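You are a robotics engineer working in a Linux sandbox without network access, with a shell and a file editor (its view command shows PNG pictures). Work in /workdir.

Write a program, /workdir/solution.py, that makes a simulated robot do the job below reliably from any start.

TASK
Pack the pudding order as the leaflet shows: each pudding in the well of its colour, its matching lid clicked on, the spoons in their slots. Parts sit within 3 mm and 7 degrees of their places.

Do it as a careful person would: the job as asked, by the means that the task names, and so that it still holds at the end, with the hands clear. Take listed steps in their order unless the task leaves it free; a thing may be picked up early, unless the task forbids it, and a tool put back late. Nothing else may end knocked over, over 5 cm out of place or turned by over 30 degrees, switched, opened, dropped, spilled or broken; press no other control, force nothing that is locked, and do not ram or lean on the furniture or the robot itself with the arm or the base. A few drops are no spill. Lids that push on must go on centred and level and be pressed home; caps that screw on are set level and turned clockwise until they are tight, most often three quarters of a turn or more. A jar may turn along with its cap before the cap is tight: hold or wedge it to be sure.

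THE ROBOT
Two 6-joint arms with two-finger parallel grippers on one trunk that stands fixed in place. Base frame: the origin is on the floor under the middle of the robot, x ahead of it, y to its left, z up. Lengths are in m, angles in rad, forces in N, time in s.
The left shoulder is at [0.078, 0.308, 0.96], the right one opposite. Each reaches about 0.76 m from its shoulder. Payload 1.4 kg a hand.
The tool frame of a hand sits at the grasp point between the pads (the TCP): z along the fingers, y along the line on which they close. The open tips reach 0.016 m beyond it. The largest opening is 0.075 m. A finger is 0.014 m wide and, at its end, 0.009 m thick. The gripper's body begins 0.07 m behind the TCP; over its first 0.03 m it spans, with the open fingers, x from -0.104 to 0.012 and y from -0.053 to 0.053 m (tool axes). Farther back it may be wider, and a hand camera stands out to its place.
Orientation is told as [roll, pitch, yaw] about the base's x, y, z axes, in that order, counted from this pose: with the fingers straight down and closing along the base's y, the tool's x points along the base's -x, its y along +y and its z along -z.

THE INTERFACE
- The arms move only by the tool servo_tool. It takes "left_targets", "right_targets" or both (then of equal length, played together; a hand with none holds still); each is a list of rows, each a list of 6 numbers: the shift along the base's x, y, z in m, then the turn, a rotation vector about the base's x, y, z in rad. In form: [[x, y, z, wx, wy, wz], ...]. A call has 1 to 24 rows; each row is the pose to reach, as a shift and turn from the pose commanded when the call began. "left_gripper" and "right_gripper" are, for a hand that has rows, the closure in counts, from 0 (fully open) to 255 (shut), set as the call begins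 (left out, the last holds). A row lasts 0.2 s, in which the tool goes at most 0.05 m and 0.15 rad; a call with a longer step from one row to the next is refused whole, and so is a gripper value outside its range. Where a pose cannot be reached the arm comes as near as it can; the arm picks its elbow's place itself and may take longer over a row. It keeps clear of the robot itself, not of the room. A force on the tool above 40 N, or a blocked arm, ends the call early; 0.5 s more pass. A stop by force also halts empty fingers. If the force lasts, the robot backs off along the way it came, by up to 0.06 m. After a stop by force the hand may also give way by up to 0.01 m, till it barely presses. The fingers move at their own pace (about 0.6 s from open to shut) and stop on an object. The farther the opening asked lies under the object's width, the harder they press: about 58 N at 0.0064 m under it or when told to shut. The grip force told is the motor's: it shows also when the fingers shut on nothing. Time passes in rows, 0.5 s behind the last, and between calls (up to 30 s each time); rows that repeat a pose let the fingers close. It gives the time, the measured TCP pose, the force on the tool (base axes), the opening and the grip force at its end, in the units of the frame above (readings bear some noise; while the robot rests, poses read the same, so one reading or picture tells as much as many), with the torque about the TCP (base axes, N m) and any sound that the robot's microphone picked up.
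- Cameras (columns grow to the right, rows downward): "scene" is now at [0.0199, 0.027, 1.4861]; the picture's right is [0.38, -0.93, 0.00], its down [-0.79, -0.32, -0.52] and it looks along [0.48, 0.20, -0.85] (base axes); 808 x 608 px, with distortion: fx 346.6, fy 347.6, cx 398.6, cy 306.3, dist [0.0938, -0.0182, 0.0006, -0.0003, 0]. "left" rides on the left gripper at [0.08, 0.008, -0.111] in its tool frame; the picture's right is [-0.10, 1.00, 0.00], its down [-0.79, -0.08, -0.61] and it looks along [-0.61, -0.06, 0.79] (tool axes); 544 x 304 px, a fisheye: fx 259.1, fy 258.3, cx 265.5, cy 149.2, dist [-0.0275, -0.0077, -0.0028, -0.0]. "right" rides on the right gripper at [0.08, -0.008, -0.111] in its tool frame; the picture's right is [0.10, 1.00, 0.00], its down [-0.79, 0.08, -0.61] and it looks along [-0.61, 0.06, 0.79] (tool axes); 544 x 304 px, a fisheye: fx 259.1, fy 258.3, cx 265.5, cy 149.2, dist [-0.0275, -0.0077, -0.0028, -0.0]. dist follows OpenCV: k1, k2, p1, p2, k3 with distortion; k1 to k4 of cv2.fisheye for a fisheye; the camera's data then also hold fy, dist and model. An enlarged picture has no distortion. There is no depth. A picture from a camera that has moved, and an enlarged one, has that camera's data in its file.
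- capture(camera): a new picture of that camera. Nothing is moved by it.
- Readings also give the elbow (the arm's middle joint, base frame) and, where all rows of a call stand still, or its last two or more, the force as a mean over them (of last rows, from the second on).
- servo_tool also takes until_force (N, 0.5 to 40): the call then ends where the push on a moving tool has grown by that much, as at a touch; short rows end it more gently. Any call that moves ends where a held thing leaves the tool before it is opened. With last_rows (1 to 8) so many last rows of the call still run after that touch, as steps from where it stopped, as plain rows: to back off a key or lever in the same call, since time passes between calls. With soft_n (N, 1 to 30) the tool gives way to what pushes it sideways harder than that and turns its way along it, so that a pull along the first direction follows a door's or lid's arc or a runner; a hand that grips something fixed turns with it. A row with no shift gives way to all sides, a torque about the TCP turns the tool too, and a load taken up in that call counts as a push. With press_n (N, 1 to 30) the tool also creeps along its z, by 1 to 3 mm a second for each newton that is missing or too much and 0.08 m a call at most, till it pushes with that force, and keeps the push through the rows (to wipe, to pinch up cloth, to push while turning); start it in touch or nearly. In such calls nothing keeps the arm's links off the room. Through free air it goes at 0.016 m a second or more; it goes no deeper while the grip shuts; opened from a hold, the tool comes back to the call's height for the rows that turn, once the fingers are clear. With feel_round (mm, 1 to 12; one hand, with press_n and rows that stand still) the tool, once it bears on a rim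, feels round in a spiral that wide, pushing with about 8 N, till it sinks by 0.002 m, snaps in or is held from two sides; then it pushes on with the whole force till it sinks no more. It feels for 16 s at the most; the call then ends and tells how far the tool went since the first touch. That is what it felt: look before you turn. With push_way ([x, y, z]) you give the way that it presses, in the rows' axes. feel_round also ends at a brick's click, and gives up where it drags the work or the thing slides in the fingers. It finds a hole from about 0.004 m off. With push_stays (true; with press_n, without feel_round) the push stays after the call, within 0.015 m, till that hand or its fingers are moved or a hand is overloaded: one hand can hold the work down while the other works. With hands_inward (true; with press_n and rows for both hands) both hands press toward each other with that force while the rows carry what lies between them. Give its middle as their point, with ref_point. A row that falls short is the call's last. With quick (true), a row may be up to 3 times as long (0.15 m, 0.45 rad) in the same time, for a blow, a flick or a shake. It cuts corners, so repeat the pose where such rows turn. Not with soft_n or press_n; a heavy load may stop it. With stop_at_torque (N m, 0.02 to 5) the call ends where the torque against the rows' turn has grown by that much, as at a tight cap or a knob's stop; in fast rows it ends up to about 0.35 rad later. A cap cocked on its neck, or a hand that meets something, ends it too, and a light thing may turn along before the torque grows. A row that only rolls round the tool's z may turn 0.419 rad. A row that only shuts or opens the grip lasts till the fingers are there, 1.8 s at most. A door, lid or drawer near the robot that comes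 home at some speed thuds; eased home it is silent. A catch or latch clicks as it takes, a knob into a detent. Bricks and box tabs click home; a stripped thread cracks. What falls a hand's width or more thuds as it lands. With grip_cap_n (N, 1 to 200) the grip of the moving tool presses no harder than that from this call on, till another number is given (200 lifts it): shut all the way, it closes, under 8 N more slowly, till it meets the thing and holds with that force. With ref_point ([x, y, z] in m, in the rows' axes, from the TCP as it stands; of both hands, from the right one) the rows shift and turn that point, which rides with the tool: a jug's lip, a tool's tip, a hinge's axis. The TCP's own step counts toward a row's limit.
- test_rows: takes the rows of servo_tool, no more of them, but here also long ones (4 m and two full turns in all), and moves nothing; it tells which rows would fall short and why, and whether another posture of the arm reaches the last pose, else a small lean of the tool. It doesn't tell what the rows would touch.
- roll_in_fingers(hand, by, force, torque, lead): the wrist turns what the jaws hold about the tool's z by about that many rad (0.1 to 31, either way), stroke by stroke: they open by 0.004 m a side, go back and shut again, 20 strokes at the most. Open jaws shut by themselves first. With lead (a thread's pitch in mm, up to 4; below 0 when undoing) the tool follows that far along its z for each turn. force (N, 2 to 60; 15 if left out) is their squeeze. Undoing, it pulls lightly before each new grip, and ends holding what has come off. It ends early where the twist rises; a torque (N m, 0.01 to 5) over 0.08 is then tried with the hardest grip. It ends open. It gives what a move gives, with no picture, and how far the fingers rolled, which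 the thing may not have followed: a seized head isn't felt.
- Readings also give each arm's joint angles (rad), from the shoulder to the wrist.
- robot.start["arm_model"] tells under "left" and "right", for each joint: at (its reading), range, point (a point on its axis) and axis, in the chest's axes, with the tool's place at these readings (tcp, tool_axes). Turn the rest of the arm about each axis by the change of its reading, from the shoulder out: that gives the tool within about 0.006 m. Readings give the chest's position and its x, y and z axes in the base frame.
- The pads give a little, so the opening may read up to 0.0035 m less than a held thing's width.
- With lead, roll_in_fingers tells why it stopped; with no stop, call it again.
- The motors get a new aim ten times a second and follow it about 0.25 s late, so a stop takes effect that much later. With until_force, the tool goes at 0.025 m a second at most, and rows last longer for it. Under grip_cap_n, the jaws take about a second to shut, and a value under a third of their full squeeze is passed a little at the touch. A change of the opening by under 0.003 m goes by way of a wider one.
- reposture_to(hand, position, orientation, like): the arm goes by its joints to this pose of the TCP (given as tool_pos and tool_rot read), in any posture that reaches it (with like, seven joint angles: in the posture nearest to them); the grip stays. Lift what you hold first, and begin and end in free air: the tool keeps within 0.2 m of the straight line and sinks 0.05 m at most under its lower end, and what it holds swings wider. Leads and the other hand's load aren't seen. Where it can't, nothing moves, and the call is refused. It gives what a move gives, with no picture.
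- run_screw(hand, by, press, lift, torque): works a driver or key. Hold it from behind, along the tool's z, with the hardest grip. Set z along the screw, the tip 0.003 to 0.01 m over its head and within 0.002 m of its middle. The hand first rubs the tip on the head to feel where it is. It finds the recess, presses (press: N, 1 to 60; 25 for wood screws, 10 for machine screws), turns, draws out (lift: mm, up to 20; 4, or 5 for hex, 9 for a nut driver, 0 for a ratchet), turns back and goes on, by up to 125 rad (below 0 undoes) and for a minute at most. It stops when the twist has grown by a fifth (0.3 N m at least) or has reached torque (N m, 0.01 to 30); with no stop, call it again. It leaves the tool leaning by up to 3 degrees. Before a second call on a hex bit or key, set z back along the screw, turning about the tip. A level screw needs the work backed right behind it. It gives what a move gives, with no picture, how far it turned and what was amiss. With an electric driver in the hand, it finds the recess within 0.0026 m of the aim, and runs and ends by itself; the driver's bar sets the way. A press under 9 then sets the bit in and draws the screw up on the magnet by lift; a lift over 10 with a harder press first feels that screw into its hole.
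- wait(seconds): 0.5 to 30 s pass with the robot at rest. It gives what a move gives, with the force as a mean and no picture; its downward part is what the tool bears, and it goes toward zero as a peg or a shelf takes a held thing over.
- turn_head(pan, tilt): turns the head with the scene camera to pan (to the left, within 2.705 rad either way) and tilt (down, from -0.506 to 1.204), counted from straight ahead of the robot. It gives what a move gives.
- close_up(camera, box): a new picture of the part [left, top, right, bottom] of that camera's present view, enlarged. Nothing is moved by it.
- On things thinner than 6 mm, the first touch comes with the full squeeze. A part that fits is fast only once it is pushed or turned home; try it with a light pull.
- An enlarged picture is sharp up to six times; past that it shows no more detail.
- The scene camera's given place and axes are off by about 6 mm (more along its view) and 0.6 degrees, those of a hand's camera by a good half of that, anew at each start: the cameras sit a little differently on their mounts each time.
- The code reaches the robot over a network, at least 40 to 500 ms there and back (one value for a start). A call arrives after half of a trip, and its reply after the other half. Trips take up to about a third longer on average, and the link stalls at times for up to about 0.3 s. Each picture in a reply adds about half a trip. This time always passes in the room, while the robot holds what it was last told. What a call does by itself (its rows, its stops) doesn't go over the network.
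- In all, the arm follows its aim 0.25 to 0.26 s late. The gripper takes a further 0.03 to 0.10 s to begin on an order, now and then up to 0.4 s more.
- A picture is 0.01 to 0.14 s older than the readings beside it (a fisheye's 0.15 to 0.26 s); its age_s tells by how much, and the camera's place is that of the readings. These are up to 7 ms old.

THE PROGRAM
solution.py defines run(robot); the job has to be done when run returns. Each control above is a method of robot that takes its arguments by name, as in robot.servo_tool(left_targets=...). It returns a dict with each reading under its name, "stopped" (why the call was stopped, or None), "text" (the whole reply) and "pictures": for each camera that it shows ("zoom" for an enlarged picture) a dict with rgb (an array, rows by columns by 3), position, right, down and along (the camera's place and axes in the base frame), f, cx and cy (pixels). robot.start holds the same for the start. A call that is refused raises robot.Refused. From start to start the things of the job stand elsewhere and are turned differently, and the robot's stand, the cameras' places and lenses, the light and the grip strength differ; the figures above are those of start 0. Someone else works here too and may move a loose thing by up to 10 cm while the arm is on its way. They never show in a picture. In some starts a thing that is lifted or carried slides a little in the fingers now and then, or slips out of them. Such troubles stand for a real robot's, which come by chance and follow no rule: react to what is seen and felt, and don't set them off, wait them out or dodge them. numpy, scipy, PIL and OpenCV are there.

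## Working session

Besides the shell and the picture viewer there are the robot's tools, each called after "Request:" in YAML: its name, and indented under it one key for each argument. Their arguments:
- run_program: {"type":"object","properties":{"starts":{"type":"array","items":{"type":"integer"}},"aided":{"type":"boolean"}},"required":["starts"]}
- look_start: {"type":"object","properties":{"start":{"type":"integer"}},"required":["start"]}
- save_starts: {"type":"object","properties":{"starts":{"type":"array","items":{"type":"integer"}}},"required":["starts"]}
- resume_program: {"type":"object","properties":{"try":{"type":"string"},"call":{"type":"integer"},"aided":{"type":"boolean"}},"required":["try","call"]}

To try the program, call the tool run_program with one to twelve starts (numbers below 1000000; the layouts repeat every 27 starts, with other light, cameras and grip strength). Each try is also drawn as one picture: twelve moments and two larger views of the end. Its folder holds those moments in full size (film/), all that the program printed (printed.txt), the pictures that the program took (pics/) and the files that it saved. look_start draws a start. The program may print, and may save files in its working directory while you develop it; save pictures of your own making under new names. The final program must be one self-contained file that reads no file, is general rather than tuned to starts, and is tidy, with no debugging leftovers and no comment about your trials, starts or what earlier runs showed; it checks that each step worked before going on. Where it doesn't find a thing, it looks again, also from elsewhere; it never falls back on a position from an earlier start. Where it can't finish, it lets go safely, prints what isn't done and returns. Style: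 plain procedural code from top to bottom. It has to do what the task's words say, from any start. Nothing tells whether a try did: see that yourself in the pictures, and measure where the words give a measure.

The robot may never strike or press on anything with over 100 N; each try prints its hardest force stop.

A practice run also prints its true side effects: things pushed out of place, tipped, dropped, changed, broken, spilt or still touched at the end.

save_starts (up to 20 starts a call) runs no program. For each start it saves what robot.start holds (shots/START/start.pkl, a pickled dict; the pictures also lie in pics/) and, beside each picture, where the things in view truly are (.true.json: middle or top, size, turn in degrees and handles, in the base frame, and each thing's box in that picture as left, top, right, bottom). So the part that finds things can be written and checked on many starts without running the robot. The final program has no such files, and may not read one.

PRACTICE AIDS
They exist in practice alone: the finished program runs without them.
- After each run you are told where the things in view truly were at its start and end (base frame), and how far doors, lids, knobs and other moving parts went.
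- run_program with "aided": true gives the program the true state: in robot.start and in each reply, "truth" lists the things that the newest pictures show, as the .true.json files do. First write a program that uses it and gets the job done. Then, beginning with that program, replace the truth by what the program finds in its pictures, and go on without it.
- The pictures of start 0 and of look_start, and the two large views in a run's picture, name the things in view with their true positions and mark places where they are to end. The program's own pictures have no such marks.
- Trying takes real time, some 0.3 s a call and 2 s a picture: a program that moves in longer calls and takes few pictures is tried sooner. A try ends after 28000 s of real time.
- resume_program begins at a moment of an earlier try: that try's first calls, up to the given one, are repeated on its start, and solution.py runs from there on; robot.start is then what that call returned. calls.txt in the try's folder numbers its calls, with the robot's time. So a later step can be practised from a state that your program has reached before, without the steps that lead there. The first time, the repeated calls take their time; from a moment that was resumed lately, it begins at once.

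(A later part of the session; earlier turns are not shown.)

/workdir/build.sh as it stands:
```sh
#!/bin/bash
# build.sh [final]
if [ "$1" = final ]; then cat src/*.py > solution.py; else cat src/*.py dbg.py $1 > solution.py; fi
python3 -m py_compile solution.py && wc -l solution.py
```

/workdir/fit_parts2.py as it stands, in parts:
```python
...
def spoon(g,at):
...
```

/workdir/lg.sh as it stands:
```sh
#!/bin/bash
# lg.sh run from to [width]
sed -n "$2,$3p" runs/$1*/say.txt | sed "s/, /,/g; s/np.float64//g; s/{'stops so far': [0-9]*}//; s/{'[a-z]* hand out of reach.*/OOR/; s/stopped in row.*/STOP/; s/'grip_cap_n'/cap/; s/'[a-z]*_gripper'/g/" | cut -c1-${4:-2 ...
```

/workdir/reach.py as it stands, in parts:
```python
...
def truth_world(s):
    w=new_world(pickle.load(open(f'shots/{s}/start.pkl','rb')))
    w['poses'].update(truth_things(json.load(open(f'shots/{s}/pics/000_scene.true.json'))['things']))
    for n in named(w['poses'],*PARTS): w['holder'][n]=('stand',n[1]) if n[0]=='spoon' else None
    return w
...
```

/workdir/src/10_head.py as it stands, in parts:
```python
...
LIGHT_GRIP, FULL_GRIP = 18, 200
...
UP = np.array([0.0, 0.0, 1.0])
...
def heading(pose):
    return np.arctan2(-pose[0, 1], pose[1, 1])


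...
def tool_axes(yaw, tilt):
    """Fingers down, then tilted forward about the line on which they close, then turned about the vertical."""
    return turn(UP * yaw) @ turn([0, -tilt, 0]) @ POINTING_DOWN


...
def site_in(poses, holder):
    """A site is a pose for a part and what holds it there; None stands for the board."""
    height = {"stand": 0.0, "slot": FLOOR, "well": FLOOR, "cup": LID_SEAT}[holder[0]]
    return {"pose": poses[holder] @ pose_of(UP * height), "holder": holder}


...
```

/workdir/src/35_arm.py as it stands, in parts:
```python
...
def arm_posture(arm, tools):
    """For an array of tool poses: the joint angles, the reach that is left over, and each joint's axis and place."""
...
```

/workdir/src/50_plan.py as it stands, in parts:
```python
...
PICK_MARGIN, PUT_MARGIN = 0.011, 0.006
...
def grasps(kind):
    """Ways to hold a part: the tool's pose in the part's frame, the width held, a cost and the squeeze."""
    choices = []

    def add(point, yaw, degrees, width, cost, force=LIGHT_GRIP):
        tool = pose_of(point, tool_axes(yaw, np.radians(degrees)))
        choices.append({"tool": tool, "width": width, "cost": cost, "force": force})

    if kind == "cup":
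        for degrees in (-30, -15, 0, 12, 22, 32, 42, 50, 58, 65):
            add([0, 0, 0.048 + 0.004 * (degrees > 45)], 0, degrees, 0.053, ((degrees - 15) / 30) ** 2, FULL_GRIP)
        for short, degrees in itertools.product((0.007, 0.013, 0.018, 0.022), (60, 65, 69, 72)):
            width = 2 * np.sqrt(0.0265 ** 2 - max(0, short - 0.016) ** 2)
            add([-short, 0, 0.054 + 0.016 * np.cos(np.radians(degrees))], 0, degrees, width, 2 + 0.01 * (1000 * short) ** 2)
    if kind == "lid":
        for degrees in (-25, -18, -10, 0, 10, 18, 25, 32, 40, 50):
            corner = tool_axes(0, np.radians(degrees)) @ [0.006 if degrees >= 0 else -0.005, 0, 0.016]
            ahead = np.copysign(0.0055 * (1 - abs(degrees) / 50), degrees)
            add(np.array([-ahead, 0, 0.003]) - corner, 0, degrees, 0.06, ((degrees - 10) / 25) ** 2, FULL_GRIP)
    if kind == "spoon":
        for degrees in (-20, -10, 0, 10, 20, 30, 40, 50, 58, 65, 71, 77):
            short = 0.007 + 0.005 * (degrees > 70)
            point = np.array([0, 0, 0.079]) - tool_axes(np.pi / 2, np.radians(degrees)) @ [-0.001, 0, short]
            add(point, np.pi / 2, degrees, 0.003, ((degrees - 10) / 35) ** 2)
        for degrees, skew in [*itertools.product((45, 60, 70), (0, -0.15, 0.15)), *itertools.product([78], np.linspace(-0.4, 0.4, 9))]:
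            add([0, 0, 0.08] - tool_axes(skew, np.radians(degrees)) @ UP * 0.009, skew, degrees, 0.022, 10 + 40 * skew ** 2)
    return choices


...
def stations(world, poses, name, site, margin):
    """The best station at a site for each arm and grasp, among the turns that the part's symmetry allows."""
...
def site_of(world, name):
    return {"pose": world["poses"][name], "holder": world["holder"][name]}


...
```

```bash
cd /workdir; export OMP_NUM_THREADS=1 OPENBLAS_NUM_THREADS=1; cat > tmp/t12.py <<'E'
import sys; sys.path.insert(0,'/workdir')
from reach import *
w=truth_world(int(sys.argv[1])); P=w['poses']; n=('spoon',0)
P.pop(('spoon',1)); w['holder'].pop(('spoon',1))
own=stations(w,P,n,site_of(w,n),PICK_MARGIN)
alts={f'slot{i}':stations(w,P,n,site_in(P,('slot',i)),PUT_MARGIN) for i in range(4)}
alts['stand1']=stations(w,P,n,site_in(P,('stand',1)),PICK_MARGIN)
for i,(p,g) in enumerate(zip(own,grasps('spoon')*2)):
    if p['cost']<np.inf:
        R=g['tool']; print(p['arm'],round(np.degrees(np.arccos(-R[2,2]))),g['width'],round(np.degrees(heading(R))),'g',round(g['cost'],1),'pick',round(p['cost'],1),'spare',round(arm_posture(p['arm'],(p['site']['pose']@p['turn']@R)[None])['spare'][0]*1000),{k:round(v[i]['cost'],1) for k,v in alts.items()})
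E
python3 tmp/t12.py 12; python3 tmp/t12.py 39
```

```text
left 78 0.022 6 g 10.4 pick 3.5 spare 4 {'slot0': inf, 'slot1': inf, 'slot2': inf, 'slot3': inf, 'stand1': np.float64(0.5)}
left 78 0.022 11 g 11.6 pick 1.2 spare 12 {'slot0': inf, 'slot1': inf, 'slot2': inf, 'slot3': inf, 'stand1': np.float64(0.4)}
left 78 0.022 17 g 13.6 pick 0.6 spare 19 {'slot0': inf, 'slot1': inf, 'slot2': inf, 'slot3': np.float64(4.9), 'stand1': np.float64(0.4)}
left 78 0.022 23 g 16.4 pick 0.4 spare 23 {'slot0': inf, 'slot1': inf, 'slot2': inf, 'slot3': np.float64(2.2), 'stand1': np.float64(1.0)}
left 78 0.022 6 g 10.4 pick 3.7 spare 4 {'slot0': inf, 'slot1': inf, 'slot2': inf, 'slot3': inf, 'stand1': np.float64(0.5)}
left 78 0.022 11 g 11.6 pick 1.2 spare 12 {'slot0': inf, 'slot1': inf, 'slot2': inf, 'slot3': inf, 'stand1': np.float64(0.4)}
left 78 0.022 17 g 13.6 pick 0.6 spare 19 {'slot0': inf, 'slot1': inf, 'slot2': inf, 'slot3': np.float64(4.9), 'stand1': np.float64(0.4)}
left 78 0.022 23 g 16.4 pick 0.4 spare 23 {'slot0': inf, 'slot1': inf, 'slot2': inf, 'slot3': np.float64(2.2), 'stand1': np.float64(1.0)}
```

```bash
cd /workdir; grep -h -A12 "PICK spoon.* 0.022 " runs/01[3-9]*/say.txt runs/02*/say.txt | grep "PICK\|servo.*255\|RAISE" | sed "s/, /,/g" | cut -c1-150 | awk '/PICK/{print; next} /255/{for(i=1;i<=NF;i++) if($i=="w") print "     w",$(i+1),$(i+2); next} {print}' | head -90; python3 reach.py "[1,3,6,7,9,14,18,19,20]" 2>&1 | cut -c1-250
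```

```text
[6 7] PICK spoon:1 l 70 0.022 spin -33.8 cost 0.1 stand:1 [749.8,88.4,748.2] real 40
     w 18.8 56.6
[36 82] PICK spoon:0 l 78 0.022 spin -23.1 cost 0.4 stand:0 [792.2,131.2,748.2] real 143
     w 18.5 56.0
[45 111] RAISE the left arm was stopped: stopped in row 1 (left hand): the held thing left the tool; the commanded pose is now the measured one
[50 121] PICK spoon:0 l 70 0.022 spin -0.0 cost 0.3 None [779.3,131.3,748.0] real 202
[54 140] RAISE it is not where it was seen
[58 150] PICK spoon:0 l 70 0.022 spin -0.0 cost 0.3 None [779.3,131.3,748.0] real 247
[62 171] RAISE it is not where it was seen
[66 180] PICK spoon:2 r 40 0.003 spin 44.3 cost 0.1 stand:2 [496.0,-166.3,747.9] real 291
[98 230] PICK spoon:0 l 78 0.022 spin -23.2 cost 1.5 stand:0 [714.0,53.8,748.5] real 503
[109 272]   servo l 1 cmd [0.0,0.0,0.0] [0.0,0.0,0.0] miss [-0.3,-0.4,-2.4] [0.2,0.4,-0.1] F [-4.5,2.9,3.0] w 19.3 14.9 {'grip_cap_n': 18,'left_grippe
[6 7] PICK spoon:3 l 70 0.022 spin -36.6 cost 0.2 stand:1 [749.9,88.7,748.1] real 96
[16 64]   servo l 1 cmd [0.0,0.0,0.0] [0.0,0.0,0.0] miss [0.5,-0.5,0.4] [0.1,-0.5,-0.4] F [-1.2,-0.1,0.1] w 20.7 14.2 {'grip_cap_n': 18,'left_gripper'
[61 165] PICK spoon:2 l 78 0.022 spin -22.3 cost 0.5 stand:0 [792.1,131.2,748.6] real 374
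[67 190]   servo l 1 cmd [0.0,0.0,0.0] [0.0,0.0,0.0] miss [0.8,-0.3,0.1] [0.1,-0.4,-0.4] F [6.0,-1.6,0.2] w 19.7 15.3 {'grip_cap_n': 18,'left_gripper'
[6 7] PICK spoon:0 l 60 0.022 spin -36.4 cost 0.2 stand:0 [713.7,61.0,748.2] real 99
[6 7] PICK spoon:1 l 78 0.022 spin -36.8 cost 0.6 stand:1 [634.3,-23.2,748.1] real 37
[16 44]   servo l 1 cmd [0.0,0.0,0.0] [0.0,0.0,0.0] miss [0.7,0.6,0.4] [-0.1,-0.2,0.2] F [-1.5,0.5,0.7] w 19.0 52.1 {'grip_cap_n': 200,'left_gripper':
[29 69] PICK spoon:0 l 78 0.022 spin -23.0 cost 0.2 stand:0 [676.9,18.8,748.4] real 128
[37 88]   servo l 1 cmd [0.0,0.0,0.0] [0.0,0.0,0.0] miss [0.9,0.3,0.5] [0.0,-0.4,-0.1] F [-1.0,-0.2,1.9] w 19.2 30.0 {'grip_cap_n': 35,'left_gripper':
[6 7] PICK spoon:2 l 78 0.022 spin -22.6 cost 0.6 stand:0 [503.0,200.7,748.2] real 36
[16 45]   servo l 1 cmd [0.0,0.0,0.0] [0.0,0.0,0.0] miss [0.6,0.7,0.4] [0.0,-0.1,0.2] F [-0.9,1.3,0.2] w 19.5 15.0 {'grip_cap_n': 18,'left_gripper': 2
[53 192] PICK spoon:0 l 78 0.022 spin -22.4 cost 0.9 stand:2 [505.9,-219.4,748.2] real 293
[60 206]   servo l 1 cmd [0.0,0.0,0.0] [0.0,0.0,0.0] miss [0.4,0.1,0.5] [-0.1,-0.0,0.1] F [0.2,0.3,0.5] w 20.0 6.3 {'grip_cap_n': 6,'left_gripper': 25
[78 274] PICK spoon:1 r 60 0.022 spin 0.8 cost 0.0 stand:3 [506.4,-279.8,748.8] real 414
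[87 290]   servo r 1 cmd [0.0,0.0,0.0] [0.0,0.0,0.0] miss [-0.6,0.0,-1.2] [-0.1,-0.0,-0.2] F [0.8,0.3,-0.4] w 20.8 14.6 {'grip_cap_n': 18,'right_gripp
[6 6] PICK spoon:2 l 78 0.022 spin -23.4 cost 0.4 stand:0 [511.7,202.8,748.0] real 34
[16 42]   servo l 1 cmd [0.0,0.0,0.0] [0.0,0.0,0.0] miss [1.1,-0.7,0.2] [-0.1,-0.5,-0.2] F [0.0,0.3,-0.3] w 20.0 16.2 {'grip_cap_n': 18,'left_gripper'
[60 194] PICK spoon:0 l 78 0.022 spin -23.2 cost 0.9 stand:2 [508.7,-217.4,748.1] real 306
[71 213]   servo l 1 cmd [0.0,0.0,0.0] [0.0,0.0,0.0] miss [0.8,0.0,3.8] [-0.1,-0.2,0.4] F [0.7,-0.4,-0.1] w 20.0 6.3 {'grip_cap_n': 6,'left_gripper': 
[89 280] PICK spoon:1 r 60 0.022 spin 0.6 cost 0.0 stand:3 [508.3,-277.4,748.4] real 431
[94 291]   servo r 1 cmd [0.0,0.0,0.0] [0.0,0.0,0.0] miss [0.0,-0.5,-1.1] [0.1,0.2,0.3] F [0.1,-0.3,0.7] w 20.7 16.0 {'grip_cap_n': 18,'right_gripper'
[89 306] PICK spoon:3 l 60 0.022 spin -44.9 cost 0.2 stand:0 [726.6,69.4,748.3] real 758
[96 336]   servo l 1 cmd [0.0,0.0,0.0] [0.0,0.0,0.0] miss [-1.5,0.6,-4.8] [0.0,0.2,-0.4] F [-2.1,-0.2,0.4] w 20.6 16.4 {'grip_cap_n': 18,'left_gripper
[12 60] PICK spoon:3 l 70 0.022 spin -45.0 cost 0.5 stand:1 [742.5,92.0,747.9] real 293
[74 237] PICK spoon:2 l 78 0.022 spin -22.6 cost 0.5 stand:0 [785.0,134.5,748.0] real 640
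[80 260]   servo l 1 cmd [0.0,0.0,0.0] [0.0,0.0,0.0] miss [0.7,0.5,0.8] [0.1,-0.5,0.1] F [0.0,0.4,0.3] w 19.5 14.8 {'grip_cap_n': 18,'left_gripper': 2
[85 269] RAISE the left arm was stopped: stopped in row 3 (left hand): the held thing left the tool; the commanded pose is now the measured one
[101 287] PICK spoon:3 l 60 0.022 spin -44.7 cost 0.6 stand:0 [714.7,75.6,748.3] real 673
[107 313]   servo l 1 cmd [0.0,0.0,0.0] [0.0,0.0,0.0] miss [0.4,-2.8,-2.5] [-0.4,-0.4,-0.6] F [5.7,-1.6,0.4] w 21.1 15.3 {'grip_cap_n': 18,'left_gripp
1 1>2 r50:1 0>3 r65:3 3>1 r10:0 2>0 r20:0 | l22:0 l32:1(17,94) r42:1(16,276) l12:0 | r10:0 l18:0 r10:0 r10:0 29 37
3 1>0 r58:2(22,149) 0>1 r71:7(4,223) 3>3 r10:0 2>2 r20:0 | l22:0 [cupcocoa]l32:4(23,141)>> l69s7:5(13,161) l12:0 l22:0 | l25:0 r10:0 r10:0 r18:0 31 55
6 1>0 r50:2(20,144) 0>1 r71:3 3>3 r10:0 2>2 r20:1 | l32:0 l32:0 l12:0 l50:2(19,200) | r18:0 r10:0 r25:5 r10:0 27 34
7 1>2 r40:1 0>3 r58:2 2>1 r10:0 3>0 r10:0 | r60s7:3(22,277) l50:2(21,108) l12:0 l22:0 | r18:0 r0:0 r10:0 r25:1(18,148) 24 31
9 0>2 r50:1 1>3 r40:1 2>1 r10:0 3>0 r10:0 | l22:0 l32:0 r42:1(16,324) l12:0 | r10:0 r10:0 r18:0 r10:0 23 30
14 1>0 r50:2(20,144) 0>1 r71:3 3>3 r10:0 2>2 r20:1 | l32:0 r58:2 l32:0 l69s22:10(5,276) | r18:0 r25:3(25,165) r25:5 r10:0 23 30
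18 1>0 r58:2(22,149) 0>1 r77:9(14,233) 3>3 r10:0 2>2 r20:0 | l22:0 r42:1 l65s7:2 | r25:1 l18:0 r18:0 21 25
19 1>0 r58:2(22,149) 0>1 r71:7(4,223) 3>3 r10:0 2>2 r20:0 | l32:0(24,86) r58:2 r12:0 l22:0 | l18:0(108,25) r10:0 r10:0 r18:0 23 30
20 1>2 r50:1 0>3 r65:3 3>1 r10:0 2>0 r20:0 | l22:0 l65s22:10(4,230) l12:0 r42:1(19,166) | r10:0 r10:0 r18:0 r0:1(22,36) 20 32
```

```bash
cd /workdir; grep -l "w 20.0 6.3" runs/*/say.txt; for f in $(grep -l "w 20.0 6.3" runs/*/say.txt); do n=$(grep -n "w 20.0 6.3" $f | head -1 | cut -d: -f1); r=$(basename $(dirname $f)); ./lg.sh $r $n $((n+22)) 150 | grep -v LOOK; echo; done
```

```text
runs/017_start23/say.txt
runs/017_start24/say.txt
[60 206]   servo l 1 cmd [0.0,0.0,0.0] [0.0,0.0,0.0] miss [0.4,0.1,0.5] [-0.1,-0.0,0.1] F [0.2,0.3,0.5] w 20.0 6.3 {cap: 6,g: 255}  
[61 207]   servo l 3 cmd [-0.1,0.2,20.1] [-0.0,0.0,0.0] miss [-0.6,0.4,-10.3] [0.4,0.2,-0.1] F [1.4,0.1,-1.4] w 19.9 5.8   
[62 208]   servo l 3 cmd [0.5,-0.4,20.1] [-0.4,-0.2,0.1] miss [0.8,-0.3,2.4] [-0.3,-0.3,-0.1] F [0.7,-0.9,-0.9] w 19.9 5.4   
[63 210]   servo l 3 cmd [-0.9,0.5,17.0] [0.3,0.3,0.1] miss [0.5,0.8,0.2] [0.1,-0.1,0.0] F [-0.3,0.4,-0.4] w 19.9 4.9   
[68 210] HOLD [(7,19.9),(11,20.0),(15,20.0),(18,20.0),(22,20.0),(26,20.0),(30,20.0),(33,20.0),(36,20.0),(40,20.0),(43,20.0),(46,20.0),(49,20.0),(53,20
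[68 210] PUT spoon:0 l 78 0.022 spin -22.4 cost 0.9 stand:2
[69 260]   servo l 5 cmd [-3.6,1.3,-13.2] [0.7,0.1,-0.3] miss [-1.1,1.1,-3.7] [0.2,0.4,0.1] F [-1.9,3.9,1.0] w 20.0 5.4   
[72 263]   servo l 3 cmd [-3.7,-1.1,-12.4] [0.8,-0.7,-0.1] miss [0.9,-0.7,1.2] [-0.5,0.2,0.2] F [0.1,0.6,0.7] w 20.0 5.2   
[73 264]   servo l 2 cmd [-0.6,0.7,-3.4] [0.3,-0.1,-0.1] miss [0.3,0.5,-0.6] [0.2,-0.2,0.1] F [2.4,-3.5,-0.6] w 20.0 5.0   
[73 264]  homed [-0.8,-0.6,-0.3] in 1
[74 266]   servo l 5 cmd [-0.5,-0.4,-25.0] [0.0,0.0,0.0] miss [0.2,0.5,13.5] [0.1,0.1,0.1] F [0.5,-1.3,-1.7] w 11.9 0.0  STOP
[74 266] RAISE the left arm was stopped: STOP
[74 266] RESULT lost after 60
[74 266] FORGET spoon:0
[75 267]   servo l 1 cmd [0.0,0.0,0.0] [0.0,0.0,0.0] miss [-0.6,0.1,-1.3] [0.3,0.2,-0.1] F [0.7,0.0,-1.3] w 33.9 0.0 {cap: 200,g: 139}  
[76 268]   servo l 5 cmd [-0.4,0.5,50.2] [-0.0,-0.0,0.0] miss [0.9,1.1,-3.2] [0.2,0.1,0.1] F [2.4,-3.3,-2.1] w 33.9 0.2   
[77 273]   servo l 21 cmd [-362.3,662.5,82.3] [-30.6,69.0,79.2] miss [0.3,-4.6,3.8] [-0.0,-1.0,0.7] F [-1.0,-1.8,-2.8] w 33.9 0.1   
[78 274]   servo l 3 cmd [-25.3,45.1,6.3] [-4.5,1.5,6.3] miss [-0.8,-0.9,2.2] [-0.1,0.1,-0.2] F [0.0,-1.6,-1.0] w 33.9 0.1   
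[78 274] TEST 3 60 0 0.08 0.004 18
[78 274] PICK spoon:1 r 60 0.022 spin 0.8 cost 0.0 stand:3 [506.4,-279.8,748.8] real 414
[79 278]   servo r 16 cmd [392.9,206.9,-74.1] [-35.8,-48.0,69.1] miss [-2.8,-2.2,-0.8] [-0.2,0.4,-0.5] F [-2.1,-0.1,0.6] w 75.1 0.0 {g: 0}  
[80 278] MOUNT fit81 right True [-1.5,0.4,3.7] r/fi('r=0.97 r/fi('r=1.00

[71 213]   servo l 1 cmd [0.0,0.0,0.0] [0.0,0.0,0.0] miss [0.8,0.0,3.8] [-0.1,-0.2,0.4] F [0.7,-0.4,-0.1] w 20.0 6.3 {cap: 6,g: 255}  
[72 214]   servo l 3 cmd [-0.1,0.1,20.1] [-0.0,0.0,-0.0] miss [-0.2,-0.6,-1.1] [0.0,-0.0,0.1] F [0.8,-0.1,-1.8] w 20.0 6.3   
[73 215]   servo l 4 cmd [0.1,0.8,27.0] [-0.0,0.0,-0.1] miss [0.3,0.5,0.9] [-0.0,-0.0,0.1] F [0.8,-1.6,-0.1] w 20.0 6.5   
[78 215] HOLD [(6,20.0),(10,20.0),(13,20.0),(17,20.0),(20,20.0),(24,20.0),(28,20.0),(31,20.0),(34,20.0),(37,20.0),(40,20.0),(44,20.0),(47,20.0),(50,20
[78 215] PUT spoon:0 l 78 0.022 spin -23.2 cost 0.9 stand:2
[79 264]   servo l 5 cmd [-3.4,2.0,-11.2] [0.5,0.3,-0.7] miss [1.0,0.9,1.7] [-0.4,-0.1,0.4] F [-2.1,3.1,2.1] w 20.0 6.4   
[82 267]   servo l 3 cmd [-1.7,1.3,-15.3] [1.3,1.0,-0.2] miss [-0.9,0.7,-2.2] [0.6,0.0,-0.1] F [-5.0,5.0,1.7] w 20.0 6.2   
[83 268]   servo l 2 cmd [0.8,-0.7,-0.7] [-0.3,-0.0,0.1] miss [-1.0,-0.2,-0.4] [0.1,-0.1,-0.1] F [-0.9,1.6,0.4] w 20.0 6.3   
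[83 268]  homed [1.0,-0.3,0.3] in 1
[84 269]   servo l 5 cmd [0.7,-0.2,-25.0] [0.0,0.0,0.0] miss [3.3,-6.2,23.5] [-3.0,-2.0,0.1] F [-1.4,1.8,2.6] w 20.1 5.8   
[85 271]   servo l 4 cmd [0.0,0.0,23.5] [0.0,0.0,0.0] miss [-1.7,6.1,-28.6] [2.9,2.1,0.1] F [-2.1,3.4,1.0] w 9.9 0.1  STOP
[85 271] RAISE the left arm was stopped: STOP
[85 271] RESULT lost after 59
[85 271] FORGET spoon:0
[86 272]   servo l 1 cmd [0.0,0.0,0.0] [0.0,0.0,0.0] miss [-0.9,-0.7,0.6] [-0.1,0.0,-0.2] F [0.4,-0.7,0.1] w 34.1 0.0 {cap: 200,g: 139}  
[87 274]   servo l 5 cmd [-0.3,0.4,50.1] [-0.0,-0.0,-0.0] miss [0.9,1.2,-6.2] [0.4,0.2,0.2] F [3.0,-3.7,-2.5] w 34.1 0.1   
[88 278]   servo l 21 cmd [-357.2,634.2,77.3] [-25.9,66.2,78.6] miss [-0.4,-1.1,6.9] [-0.2,-1.0,0.6] F [0.2,-2.5,-0.5] w 34.1 0.1   
[89 280]   servo l 4 cmd [-39.1,69.2,9.3] [-6.7,2.5,9.7] miss [-0.7,-0.8,-1.2] [-0.2,0.2,-0.2] F [0.7,-1.6,-2.2] w 34.1 0.0   
[89 280] TEST 3 60 0 0.08 0.004 18
[89 280] PICK spoon:1 r 60 0.022 spin 0.6 cost 0.0 stand:3 [508.3,-277.4,748.4] real 431
[90 284]   servo r 19 cmd [394.2,214.8,-117.7] [-36.0,-47.4,69.2] miss [1.3,-0.6,2.1] [-0.2,-0.1,-0.6] F [-0.1,0.3,1.5] w 44.1 0.0 {g: 105}  
```

```bash
cd /workdir; for f in runs/*/say.txt; do awk -v f=$(basename $(dirname $f)) '/PICK|PUT/{last=$0} /RAISE.*(left the tool|slipped)/{print f, "|", substr(last,1,70), "|", substr($0,1,90)}' $f; done; ls runs | sed 's/_start/ /' | awk '{a[$1]=a[$1]" "$2} END{for(k in a) print k, a[k]}' | sort; for f in runs/*/say.txt; do grep -c PUT $f; done | paste -sd+ | bc
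```

```text
013_start39 | [44 110] PUT spoon:0 l 78 0.022 spin -22.1 cost 2.2 slot:3 | [45 111] RAISE the left arm was stopped: stopped in row 1 (left hand): the held thing left
013_start39 | [93 244] PICK spoon:3 r 30 0.003 spin 45.1 cost 0.1 stand:3 [452.8, -2 | [100 267] RAISE it has slipped out of the fingers
013_start39 | [93 244] PICK spoon:3 r 30 0.003 spin 45.1 cost 0.1 stand:3 [452.8, -2 | [102 270] RAISE the right arm was stopped: stopped in row 1 (right hand): the held thing l
015_start30 | [111 276] PUT spoon:0 l 78 0.022 spin -22.3 cost 2.3 slot:3 | [121 292] RAISE the left arm was stopped: stopped in row 4 (left hand): the held thing lef
015_start45 | [26 74] PUT spoon:0 l 60 0.022 spin -36.4 cost 0.0 slot:0 | [30 82] RAISE the left arm was stopped: stopped in row 4 (left hand): the held thing left 
015_start45 | [279 591] PUT cup:cocoa l 32 0.053 spin -43.9 cost 0.0 well:cocoa | [280 593] RAISE the left arm was stopped: stopped in row 7 (left hand): the held thing lef
016_start1 | [6 7] PICK spoon:1 l 78 0.022 spin -36.8 cost 0.6 stand:1 [634.3, -23. | [25 60] RAISE it has slipped in the fingers
016_start1 | [29 69] PICK spoon:0 l 78 0.022 spin -23.0 cost 0.2 stand:0 [676.9, 18 | [48 102] RAISE the left arm was stopped: stopped in row 2 (left hand): the held thing left
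017_start23 | [23 48] PUT spoon:2 l 78 0.022 spin -22.6 cost 0.6 stand:0 | [33 111] RAISE the left arm was stopped: stopped in row 4 (left hand): the held thing left
017_start23 | [49 134] PUT spoon:3 l 60 0.01 spin -22.0 cost 0.0 stand:1 | [50 185] RAISE the left arm was stopped: stopped in row 8 (left hand): the held thing left
017_start23 | [68 210] PUT spoon:0 l 78 0.022 spin -22.4 cost 0.9 stand:2 | [74 266] RAISE the left arm was stopped: stopped in row 4 (left hand): the held thing left
017_start24 | [51 131] PUT spoon:3 r 60 0.01 spin 22.8 cost 0.1 stand:1 | [56 186] RAISE the right arm was stopped: stopped in row 2 (right hand): the held thing le
017_start24 | [78 215] PUT spoon:0 l 78 0.022 spin -23.2 cost 0.9 stand:2 | [85 271] RAISE the left arm was stopped: stopped in row 4 (left hand): the held thing left
019_start66 | [74 237] PICK spoon:2 l 78 0.022 spin -22.6 cost 0.5 stand:0 [785.0, 1 | [85 269] RAISE the left arm was stopped: stopped in row 3 (left hand): the held thing left
003  2
004  2
005  2
006  0
007  14
008  0
009  0 7
010  0
011  31 36
012  14
013  39 41
014  39 41
015  30 39 41 45
016  1 25
017  23 24
018  58 59 62 64 65 67
019  55 57 60 61 63 66 68 72 73 74
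020  55
021  55 63 72 74
022  55 60 63 72 73 74 84 88bash: bc: command not found
```

```bash
cd /workdir; n=$(grep -n "PICK cup:cocoa" runs/015_start45/say.txt | head -1| cut -d: -f1); ./lg.sh 015_start45 $n $((n+40)) 200; echo; n=$(grep -n "PUT spoon:0 l 60" runs/015_start45/say.txt | head -1| cut -d: -f1); ./lg.sh 015_start45 $((n-8)) $((n+8)) 200; cat runs/*/say.txt | grep -c PUT
```

```text
[273 568] PICK cup:cocoa l 32 0.053 spin -7.7 cost 0.0 None [621.8,224.0,747.9] real 1143
[274 583]   servo l 21 cmd [502.1,-255.2,-157.8] [16.1,-24.9,-80.9] miss [1.7,1.2,6.3] [0.1,-0.3,0.6] F [0.0,-0.5,0.8] w 74.7 0.1 {g: 0}  
[275 583] LOOK fit427 l cup:cocoa ok hand [-0.7,1.3,1.5] [-0.2,0.1,-0.0] bias [-2.9,-2.7,5.2] [1.9,-2.5,-2.1]  target [-0.1,-0.7,0.0] [-0.0,-0.0,-0.0] fix [0.9] l/cucoc=0.90 l/cuber=0.96
[276 587]   servo l 8 cmd [-1.2,-3.5,-50.5] [0.4,0.2,-0.5] miss [-0.6,-0.8,-0.7] [-0.2,0.3,-0.5] F [0.9,0.4,-0.4] w 74.7 0.1   
[276 587]  homed [0.5,0.8,-1.3] in 0
[277 588]   servo l 1 cmd [0.0,0.0,0.0] [0.0,0.0,0.0] miss [-0.4,0.4,-1.2] [0.1,-0.0,0.2] F [0.6,-0.1,1.3] w 52.4 53.7 {cap: 200,g: 255}  
[278 590]   servo l 3 cmd [0.1,-0.0,21.9] [0.0,-0.0,0.0] miss [-8.4,1.1,-19.2] [0.3,2.2,-0.1] F [-4.0,0.9,-2.3] w 52.4 53.3   
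[279 591]   servo l 3 cmd [8.5,-1.2,20.4] [-0.3,-2.2,0.1] miss [1.1,-0.7,2.4] [-0.0,0.0,-0.1] F [-1.0,1.0,-2.6] w 52.4 54.1   
[279 591] PUT cup:cocoa l 32 0.053 spin -43.9 cost 0.0 well:cocoa
[280 593]   servo l 18 cmd [-246.8,-219.1,27.1] [-0.2,0.1,-36.3] miss [231.1,197.1,20.5] [-0.2,-2.1,32.9] F [-2.0,0.8,0.2] w 0.1 37.6  STOP
[280 593] RAISE the left arm was stopped: STOP
[281 595]   wait 0.1 65.1 None
[282 595] LOOK fit430 l None ok hand [-1.8,-1.7,0.5] [-0.1,0.0,-0.1] bias [-4.6,-5.0,5.9] [1.7,-2.6,-2.1]  inhand [-4.4,1.8,-0.8] [0.1,-0.5,-0.1] fix [1.0] l/cucoc=0.21
[282 595] FORGET cup:cocoa
[283 598]   servo l 1 cmd [0.0,0.0,0.0] [0.0,0.0,0.0] miss [-0.0,0.2,0.7] [-0.1,-0.1,0.3] F [1.1,-0.7,0.1] w 64.6 0.0 {cap: 200,g: 34}  
[284 600]   servo l 5 cmd [0.2,-0.1,50.0] [-0.0,0.0,-0.0] miss [-0.9,1.1,-7.2] [0.2,0.7,0.1] F [-4.4,0.5,-1.9] w 64.6 0.0   
[285 604]   servo l 18 cmd [-487.6,280.5,82.1] [-16.8,27.3,84.0] miss [1.8,-1.3,3.7] [0.4,-0.3,0.3] F [0.1,1.5,1.6] w 64.6 0.1   
[287 604]   seek cup:cocoa scene 3 [(0.9,434),(0.4,433),(0.28,432)] True
[287 604]   seek spoon:0 scene 10 [(0.25,435),(0.23,440),(0.21,436),(0.18,439)] False
[287 604]   seek spoon:0 scene 10 [(0.25,445),(0.23,450),(0.21,446),(0.18,449)] False
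[287 604] SURVEY fit431 fits 24 carrier 0.92 [0.1,0.1] s/cumat=0.95 s/cuman=0.97 s/cuber=0.94 s/limat=0.94 s/liman=0.94 s/licoc=0.88 s/liber=0.93 s/sp1=0.97 s/sp2=0.99 s/sp3=0.99 unconfirmed ['spoon:0
[287 604] PICK cup:cocoa l 42 0.053 spin -7.4 cost 0.0 None [632.9,225.1,748.0] real 1194
[288 617]   servo l 21 cmd [514.8,-254.3,-153.3] [22.9,-34.0,-79.4] miss [0.5,3.6,5.8] [0.5,-0.3,0.3] F [1.2,0.6,1.8] w 74.6 0.0 {g: 0}  
[289 618]   servo l 1 cmd [-0.0,0.0,-6.0] [-0.0,0.0,-0.0] miss [-0.6,0.5,0.5] [0.0,0.1,0.0] F [-0.1,0.1,1.1] w 74.6 0.0   
[290 618] LOOK fit455 l cup:cocoa ok hand [0.8,1.9,1.3] [0.0,-0.1,0.0] bias [-4.0,-2.6,8.1] [2.2,-2.5,-1.7]  target [-1.4,-1.0,0.1] [-0.0,-0.1,0.0] fix [0.97] l/cuber=0.89 l/cucoc=0.88
[291 621]   servo l 8 cmd [-2.4,-6.9,-48.7] [-0.2,0.3,-0.2] miss [0.9,-1.6,1.0] [-0.0,-0.1,-0.4] F [0.5,0.0,1.5] w 74.6 0.1   
[292 622]   servo l 2 cmd [-0.8,1.3,-2.4] [-0.0,0.1,0.2] miss [-0.2,-0.5,-0.0] [0.0,-0.1,-0.1] F [-0.4,0.4,0.6] w 74.6 0.0   
[292 622]  homed [0.0,0.8,-0.5] in 1
[293 624]   servo l 1 cmd [0.0,0.0,0.0] [0.0,0.0,0.0] miss [-0.5,-0.5,-0.8] [0.1,0.2,0.1] F [-0.9,0.8,1.3] w 52.6 53.5 {cap: 200,g: 255}  
[294 625]   servo l 3 cmd [0.1,-0.0,21.8] [0.0,-0.0,0.0] miss [-8.1,1.7,-19.0] [0.2,2.3,0.1] F [0.7,0.1,-1.6] w 52.6 53.7   
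[295 627]   servo l 3 cmd [8.1,-1.7,19.8] [-0.2,-2.3,-0.1] miss [-0.7,0.4,1.0] [0.0,0.3,-0.0] F [-4.7,1.5,-1.0] w 52.6 53.9   
[295 627] PUT cup:cocoa l 42 0.053 spin -43.9 cost 0.0 well:cocoa
[296 631]   servo l 18 cmd [-255.3,-220.5,29.8] [-0.5,-0.5,-36.6] miss [5.1,1.3,12.3] [-0.9,-1.3,-0.1] F [1.3,-0.1,-1.3] w 52.3 51.2   
[297 631] LOOK fit456 l well:cocoa ok hand [0.7,0.8,0.5] [0.2,-0.1,-0.1] bias [-2.6,-7.9,6.3] [0.6,-3.7,-1.7]  target [0.0,0.0,0.0] [0.0,0.0,0.0] inhand [-1.6,-0.8,-2.4] [0.5,1.9,-0.4] fix [0.91] l/cu
[298 635]   servo l 5 cmd [-6.6,-1.8,-29.7] [0.1,-0.8,0.3] miss [0.4,-0.6,-1.1] [0.1,0.4,-0.4] F [-0.7,0.4,0.0] w 52.3 51.6   
[298 635]  homed [-0.1,0.5,-1.9] in 0
[299 637]   servo l 5 cmd [-0.1,0.4,-25.0] [0.0,0.0,0.0] miss [-1.9,0.0,0.1] [-0.1,-0.3,0.2] F [0.0,0.3,-0.2] w 52.3 51.4   
[300 639]   servo l 3 cmd [1.2,0.2,-15.9] [0.0,0.0,0.0] miss [2.8,-2.2,9.2] [-0.7,-0.8,0.2] F [-2.4,1.7,5.9] w 52.3 51.5   
[301 640]   servo l 2 cmd [0.0,0.0,9.3] [0.0,0.0,0.0] miss [0.7,0.3,-8.2] [0.0,0.0,0.1] F [1.7,-1.8,-1.1] w 52.3 51.5   
[302 641]   servo l 1 cmd [0.0,0.0,0.0] [0.0,0.0,0.0] miss [-0.3,-1.2,0.4] [0.1,0.1,-0.1] F [-0.2,-0.1,0.1] w 64.8 0.0 {cap: 200,g: 34}  
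[303 643]   servo l 5 cmd [0.1,-0.2,49.8] [-0.0,0.0,0.0] miss [-0.5,0.6,-1.2] [0.1,0.1,-0.1] F [-0.3,0.8,-1.3] w 64.8 0.1   

[20 65]  homed [0.1,-0.8,-3.9] in 1
[21 66]   servo l 2 cmd [0.0,-0.5,-10.0] [-0.0,0.0,-0.1] miss [-0.3,0.5,-0.0] [0.0,0.1,0.1] F [-0.2,-0.4,1.5] w 43.7 0.0   
[22 67]   servo l 2 cmd [0.3,-0.6,-4.7] [-0.0,-0.1,-0.1] miss [-0.6,0.0,-1.8] [0.1,0.4,0.0] F [-1.9,0.4,1.0] w 43.7 0.0   
[22 67]  homed [0.6,-0.2,0.6] in 2
[23 70]   servo l 1 cmd [0.0,0.0,0.0] [0.0,0.0,0.0] miss [0.4,-0.2,-2.3] [-0.1,-0.4,-0.0] F [0.3,0.0,-0.1] w 21.0 15.6 {cap: 18,g: 255}  
[24 71]   servo l 3 cmd [0.1,-0.0,20.0] [-0.0,-0.0,0.0] miss [-1.3,0.5,-10.9] [0.2,0.4,-0.0] F [1.9,-0.8,-1.0] w 21.0 16.1   
[25 73]   servo l 3 cmd [1.4,-0.5,20.0] [-0.2,-0.4,0.0] miss [0.4,1.6,0.1] [0.3,0.8,0.1] F [-8.5,2.0,0.1] w 21.0 16.0   
[26 74]   servo l 3 cmd [-0.3,-1.6,23.2] [-0.3,-0.8,-0.1] miss [0.9,-0.6,4.5] [-0.3,-0.5,0.1] F [6.4,-1.1,-1.2] w 21.0 15.7   
[26 74] PUT spoon:0 l 60 0.022 spin -36.4 cost 0.0 slot:0
[27 78]   servo l 17 cmd [-159.6,-96.7,-0.6] [0.7,0.9,0.9] miss [-0.3,-3.3,9.2] [-0.5,-0.9,-0.6] F [3.7,-1.0,0.2] w 21.0 15.9   
[29 78] LOOK fit64 l slot:0 ok hand [1.6,-1.2,2.6] [-0.1,0.1,-0.1] bias [-5.2,-6.1,7.9] [1.6,-3.5,-1.2]  target [0.0,0.0,0.0] [0.0,0.0,0.0] inhand [-2.3,-1.5,0.6] [0.5,-1.1,-0.6] fix [0.95,0.88] l/cum
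[30 82]   servo l 4 cmd [-2.1,3.5,-26.5] [1.9,1.2,0.8] miss [0.1,-1.4,7.5] [-0.5,-0.1,0.1] F [0.6,1.0,-0.5] w 7.8 0.0  STOP
[30 82] RAISE the left arm was stopped: STOP
[31 84]   wait 0.0 75.0 None
[33 84] LOOK fit67 l None ok hand [-0.2,0.2,-0.8] [-0.1,-0.0,0.0] bias [-5.3,-6.1,7.0] [1.6,-3.5,-1.2]  inhand [-0.8,1.5,-2.1] [0.0,-1.1,-0.1] fix [0.81,0.72] l/cuman=0.86 l/liber=0.74 l/sp0=0.14 s/cu
[33 84] FORGET spoon:0
[34 90]   servo l 1 cmd [0.0,0.0,0.0] [0.0,0.0,0.0] miss [-0.2,-0.6,0.7] [-0.1,-0.1,-0.0] F [0.9,0.0,0.3] w 34.3 0.0 {cap: 200,g: 139}  
416
```

View /workdir/runs/015_start45/film.png

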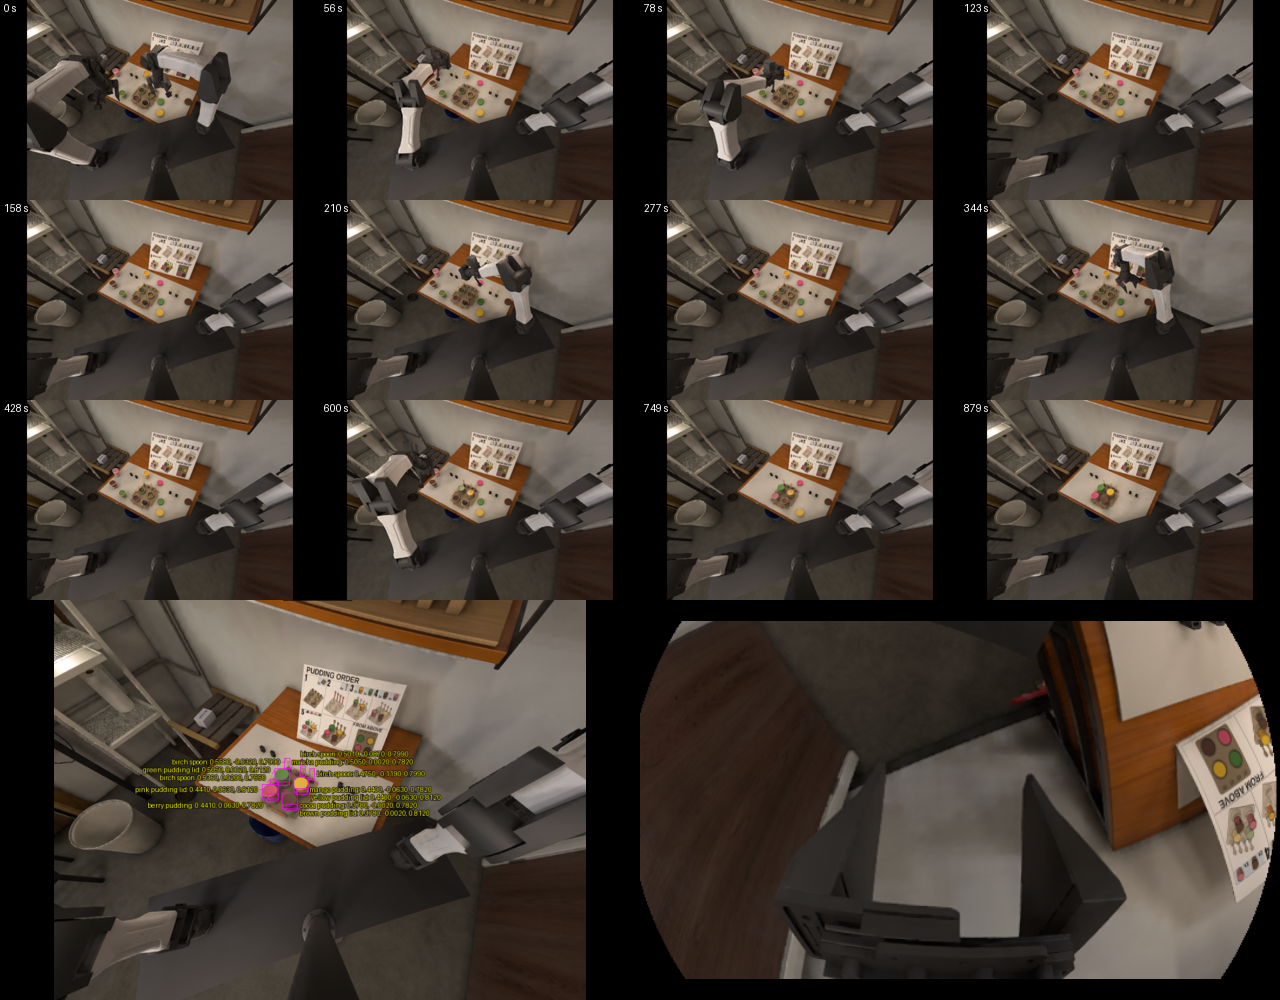

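```bash
cd /workdir; export OMP_NUM_THREADS=1 OPENBLAS_NUM_THREADS=1; python3 - <<'E'
import re
p='src/50_plan.py'; s=open(p).read()
old="""        for degrees, skew in [*itertools.product((45, 60, 70), (0, -0.15, 0.15)), *itertools.product([78], np.linspace(-0.4, 0.4, 9))]:
            add([0, 0, 0.08] - tool_axes(skew, np.radians(degrees)) @ UP * 0.009, skew, degrees, 0.022, 10 + 40 * skew ** 2)
"""
new="""        # Holding the bowl by its edges gains reach, the more so askew; but then a firm squeeze would twist the spoon.
        for degrees, skew in [*itertools.product((45, 60, 70), (0, -0.15, 0.15)), *itertools.product([78], np.linspace(-0.4, 0.4, 9))]:
            point = [0, 0, 0.08] - tool_axes(skew, np.radians(degrees)) @ UP * 0.009
            add(point, skew, degrees, 0.022, 10 + 100 * skew ** 2, LIGHT_GRIP - 28 * abs(skew))
"""
assert old in s; open(p,'w').write(s.replace(old,new))
E
./build.sh; python3 reach.py "[12]"
```

```text
1658 solution.py
12 0>3 l78E17:25(19,172) 1>0 l70E0:13(18,117) 2>1 r40:1 3>2 r30:1(194,25) | l32:0 r65s7:3 r22:0(22,45) l65s7:3 | r40:2(138,20) l25:0 l10:0 l10:0 18 23
```

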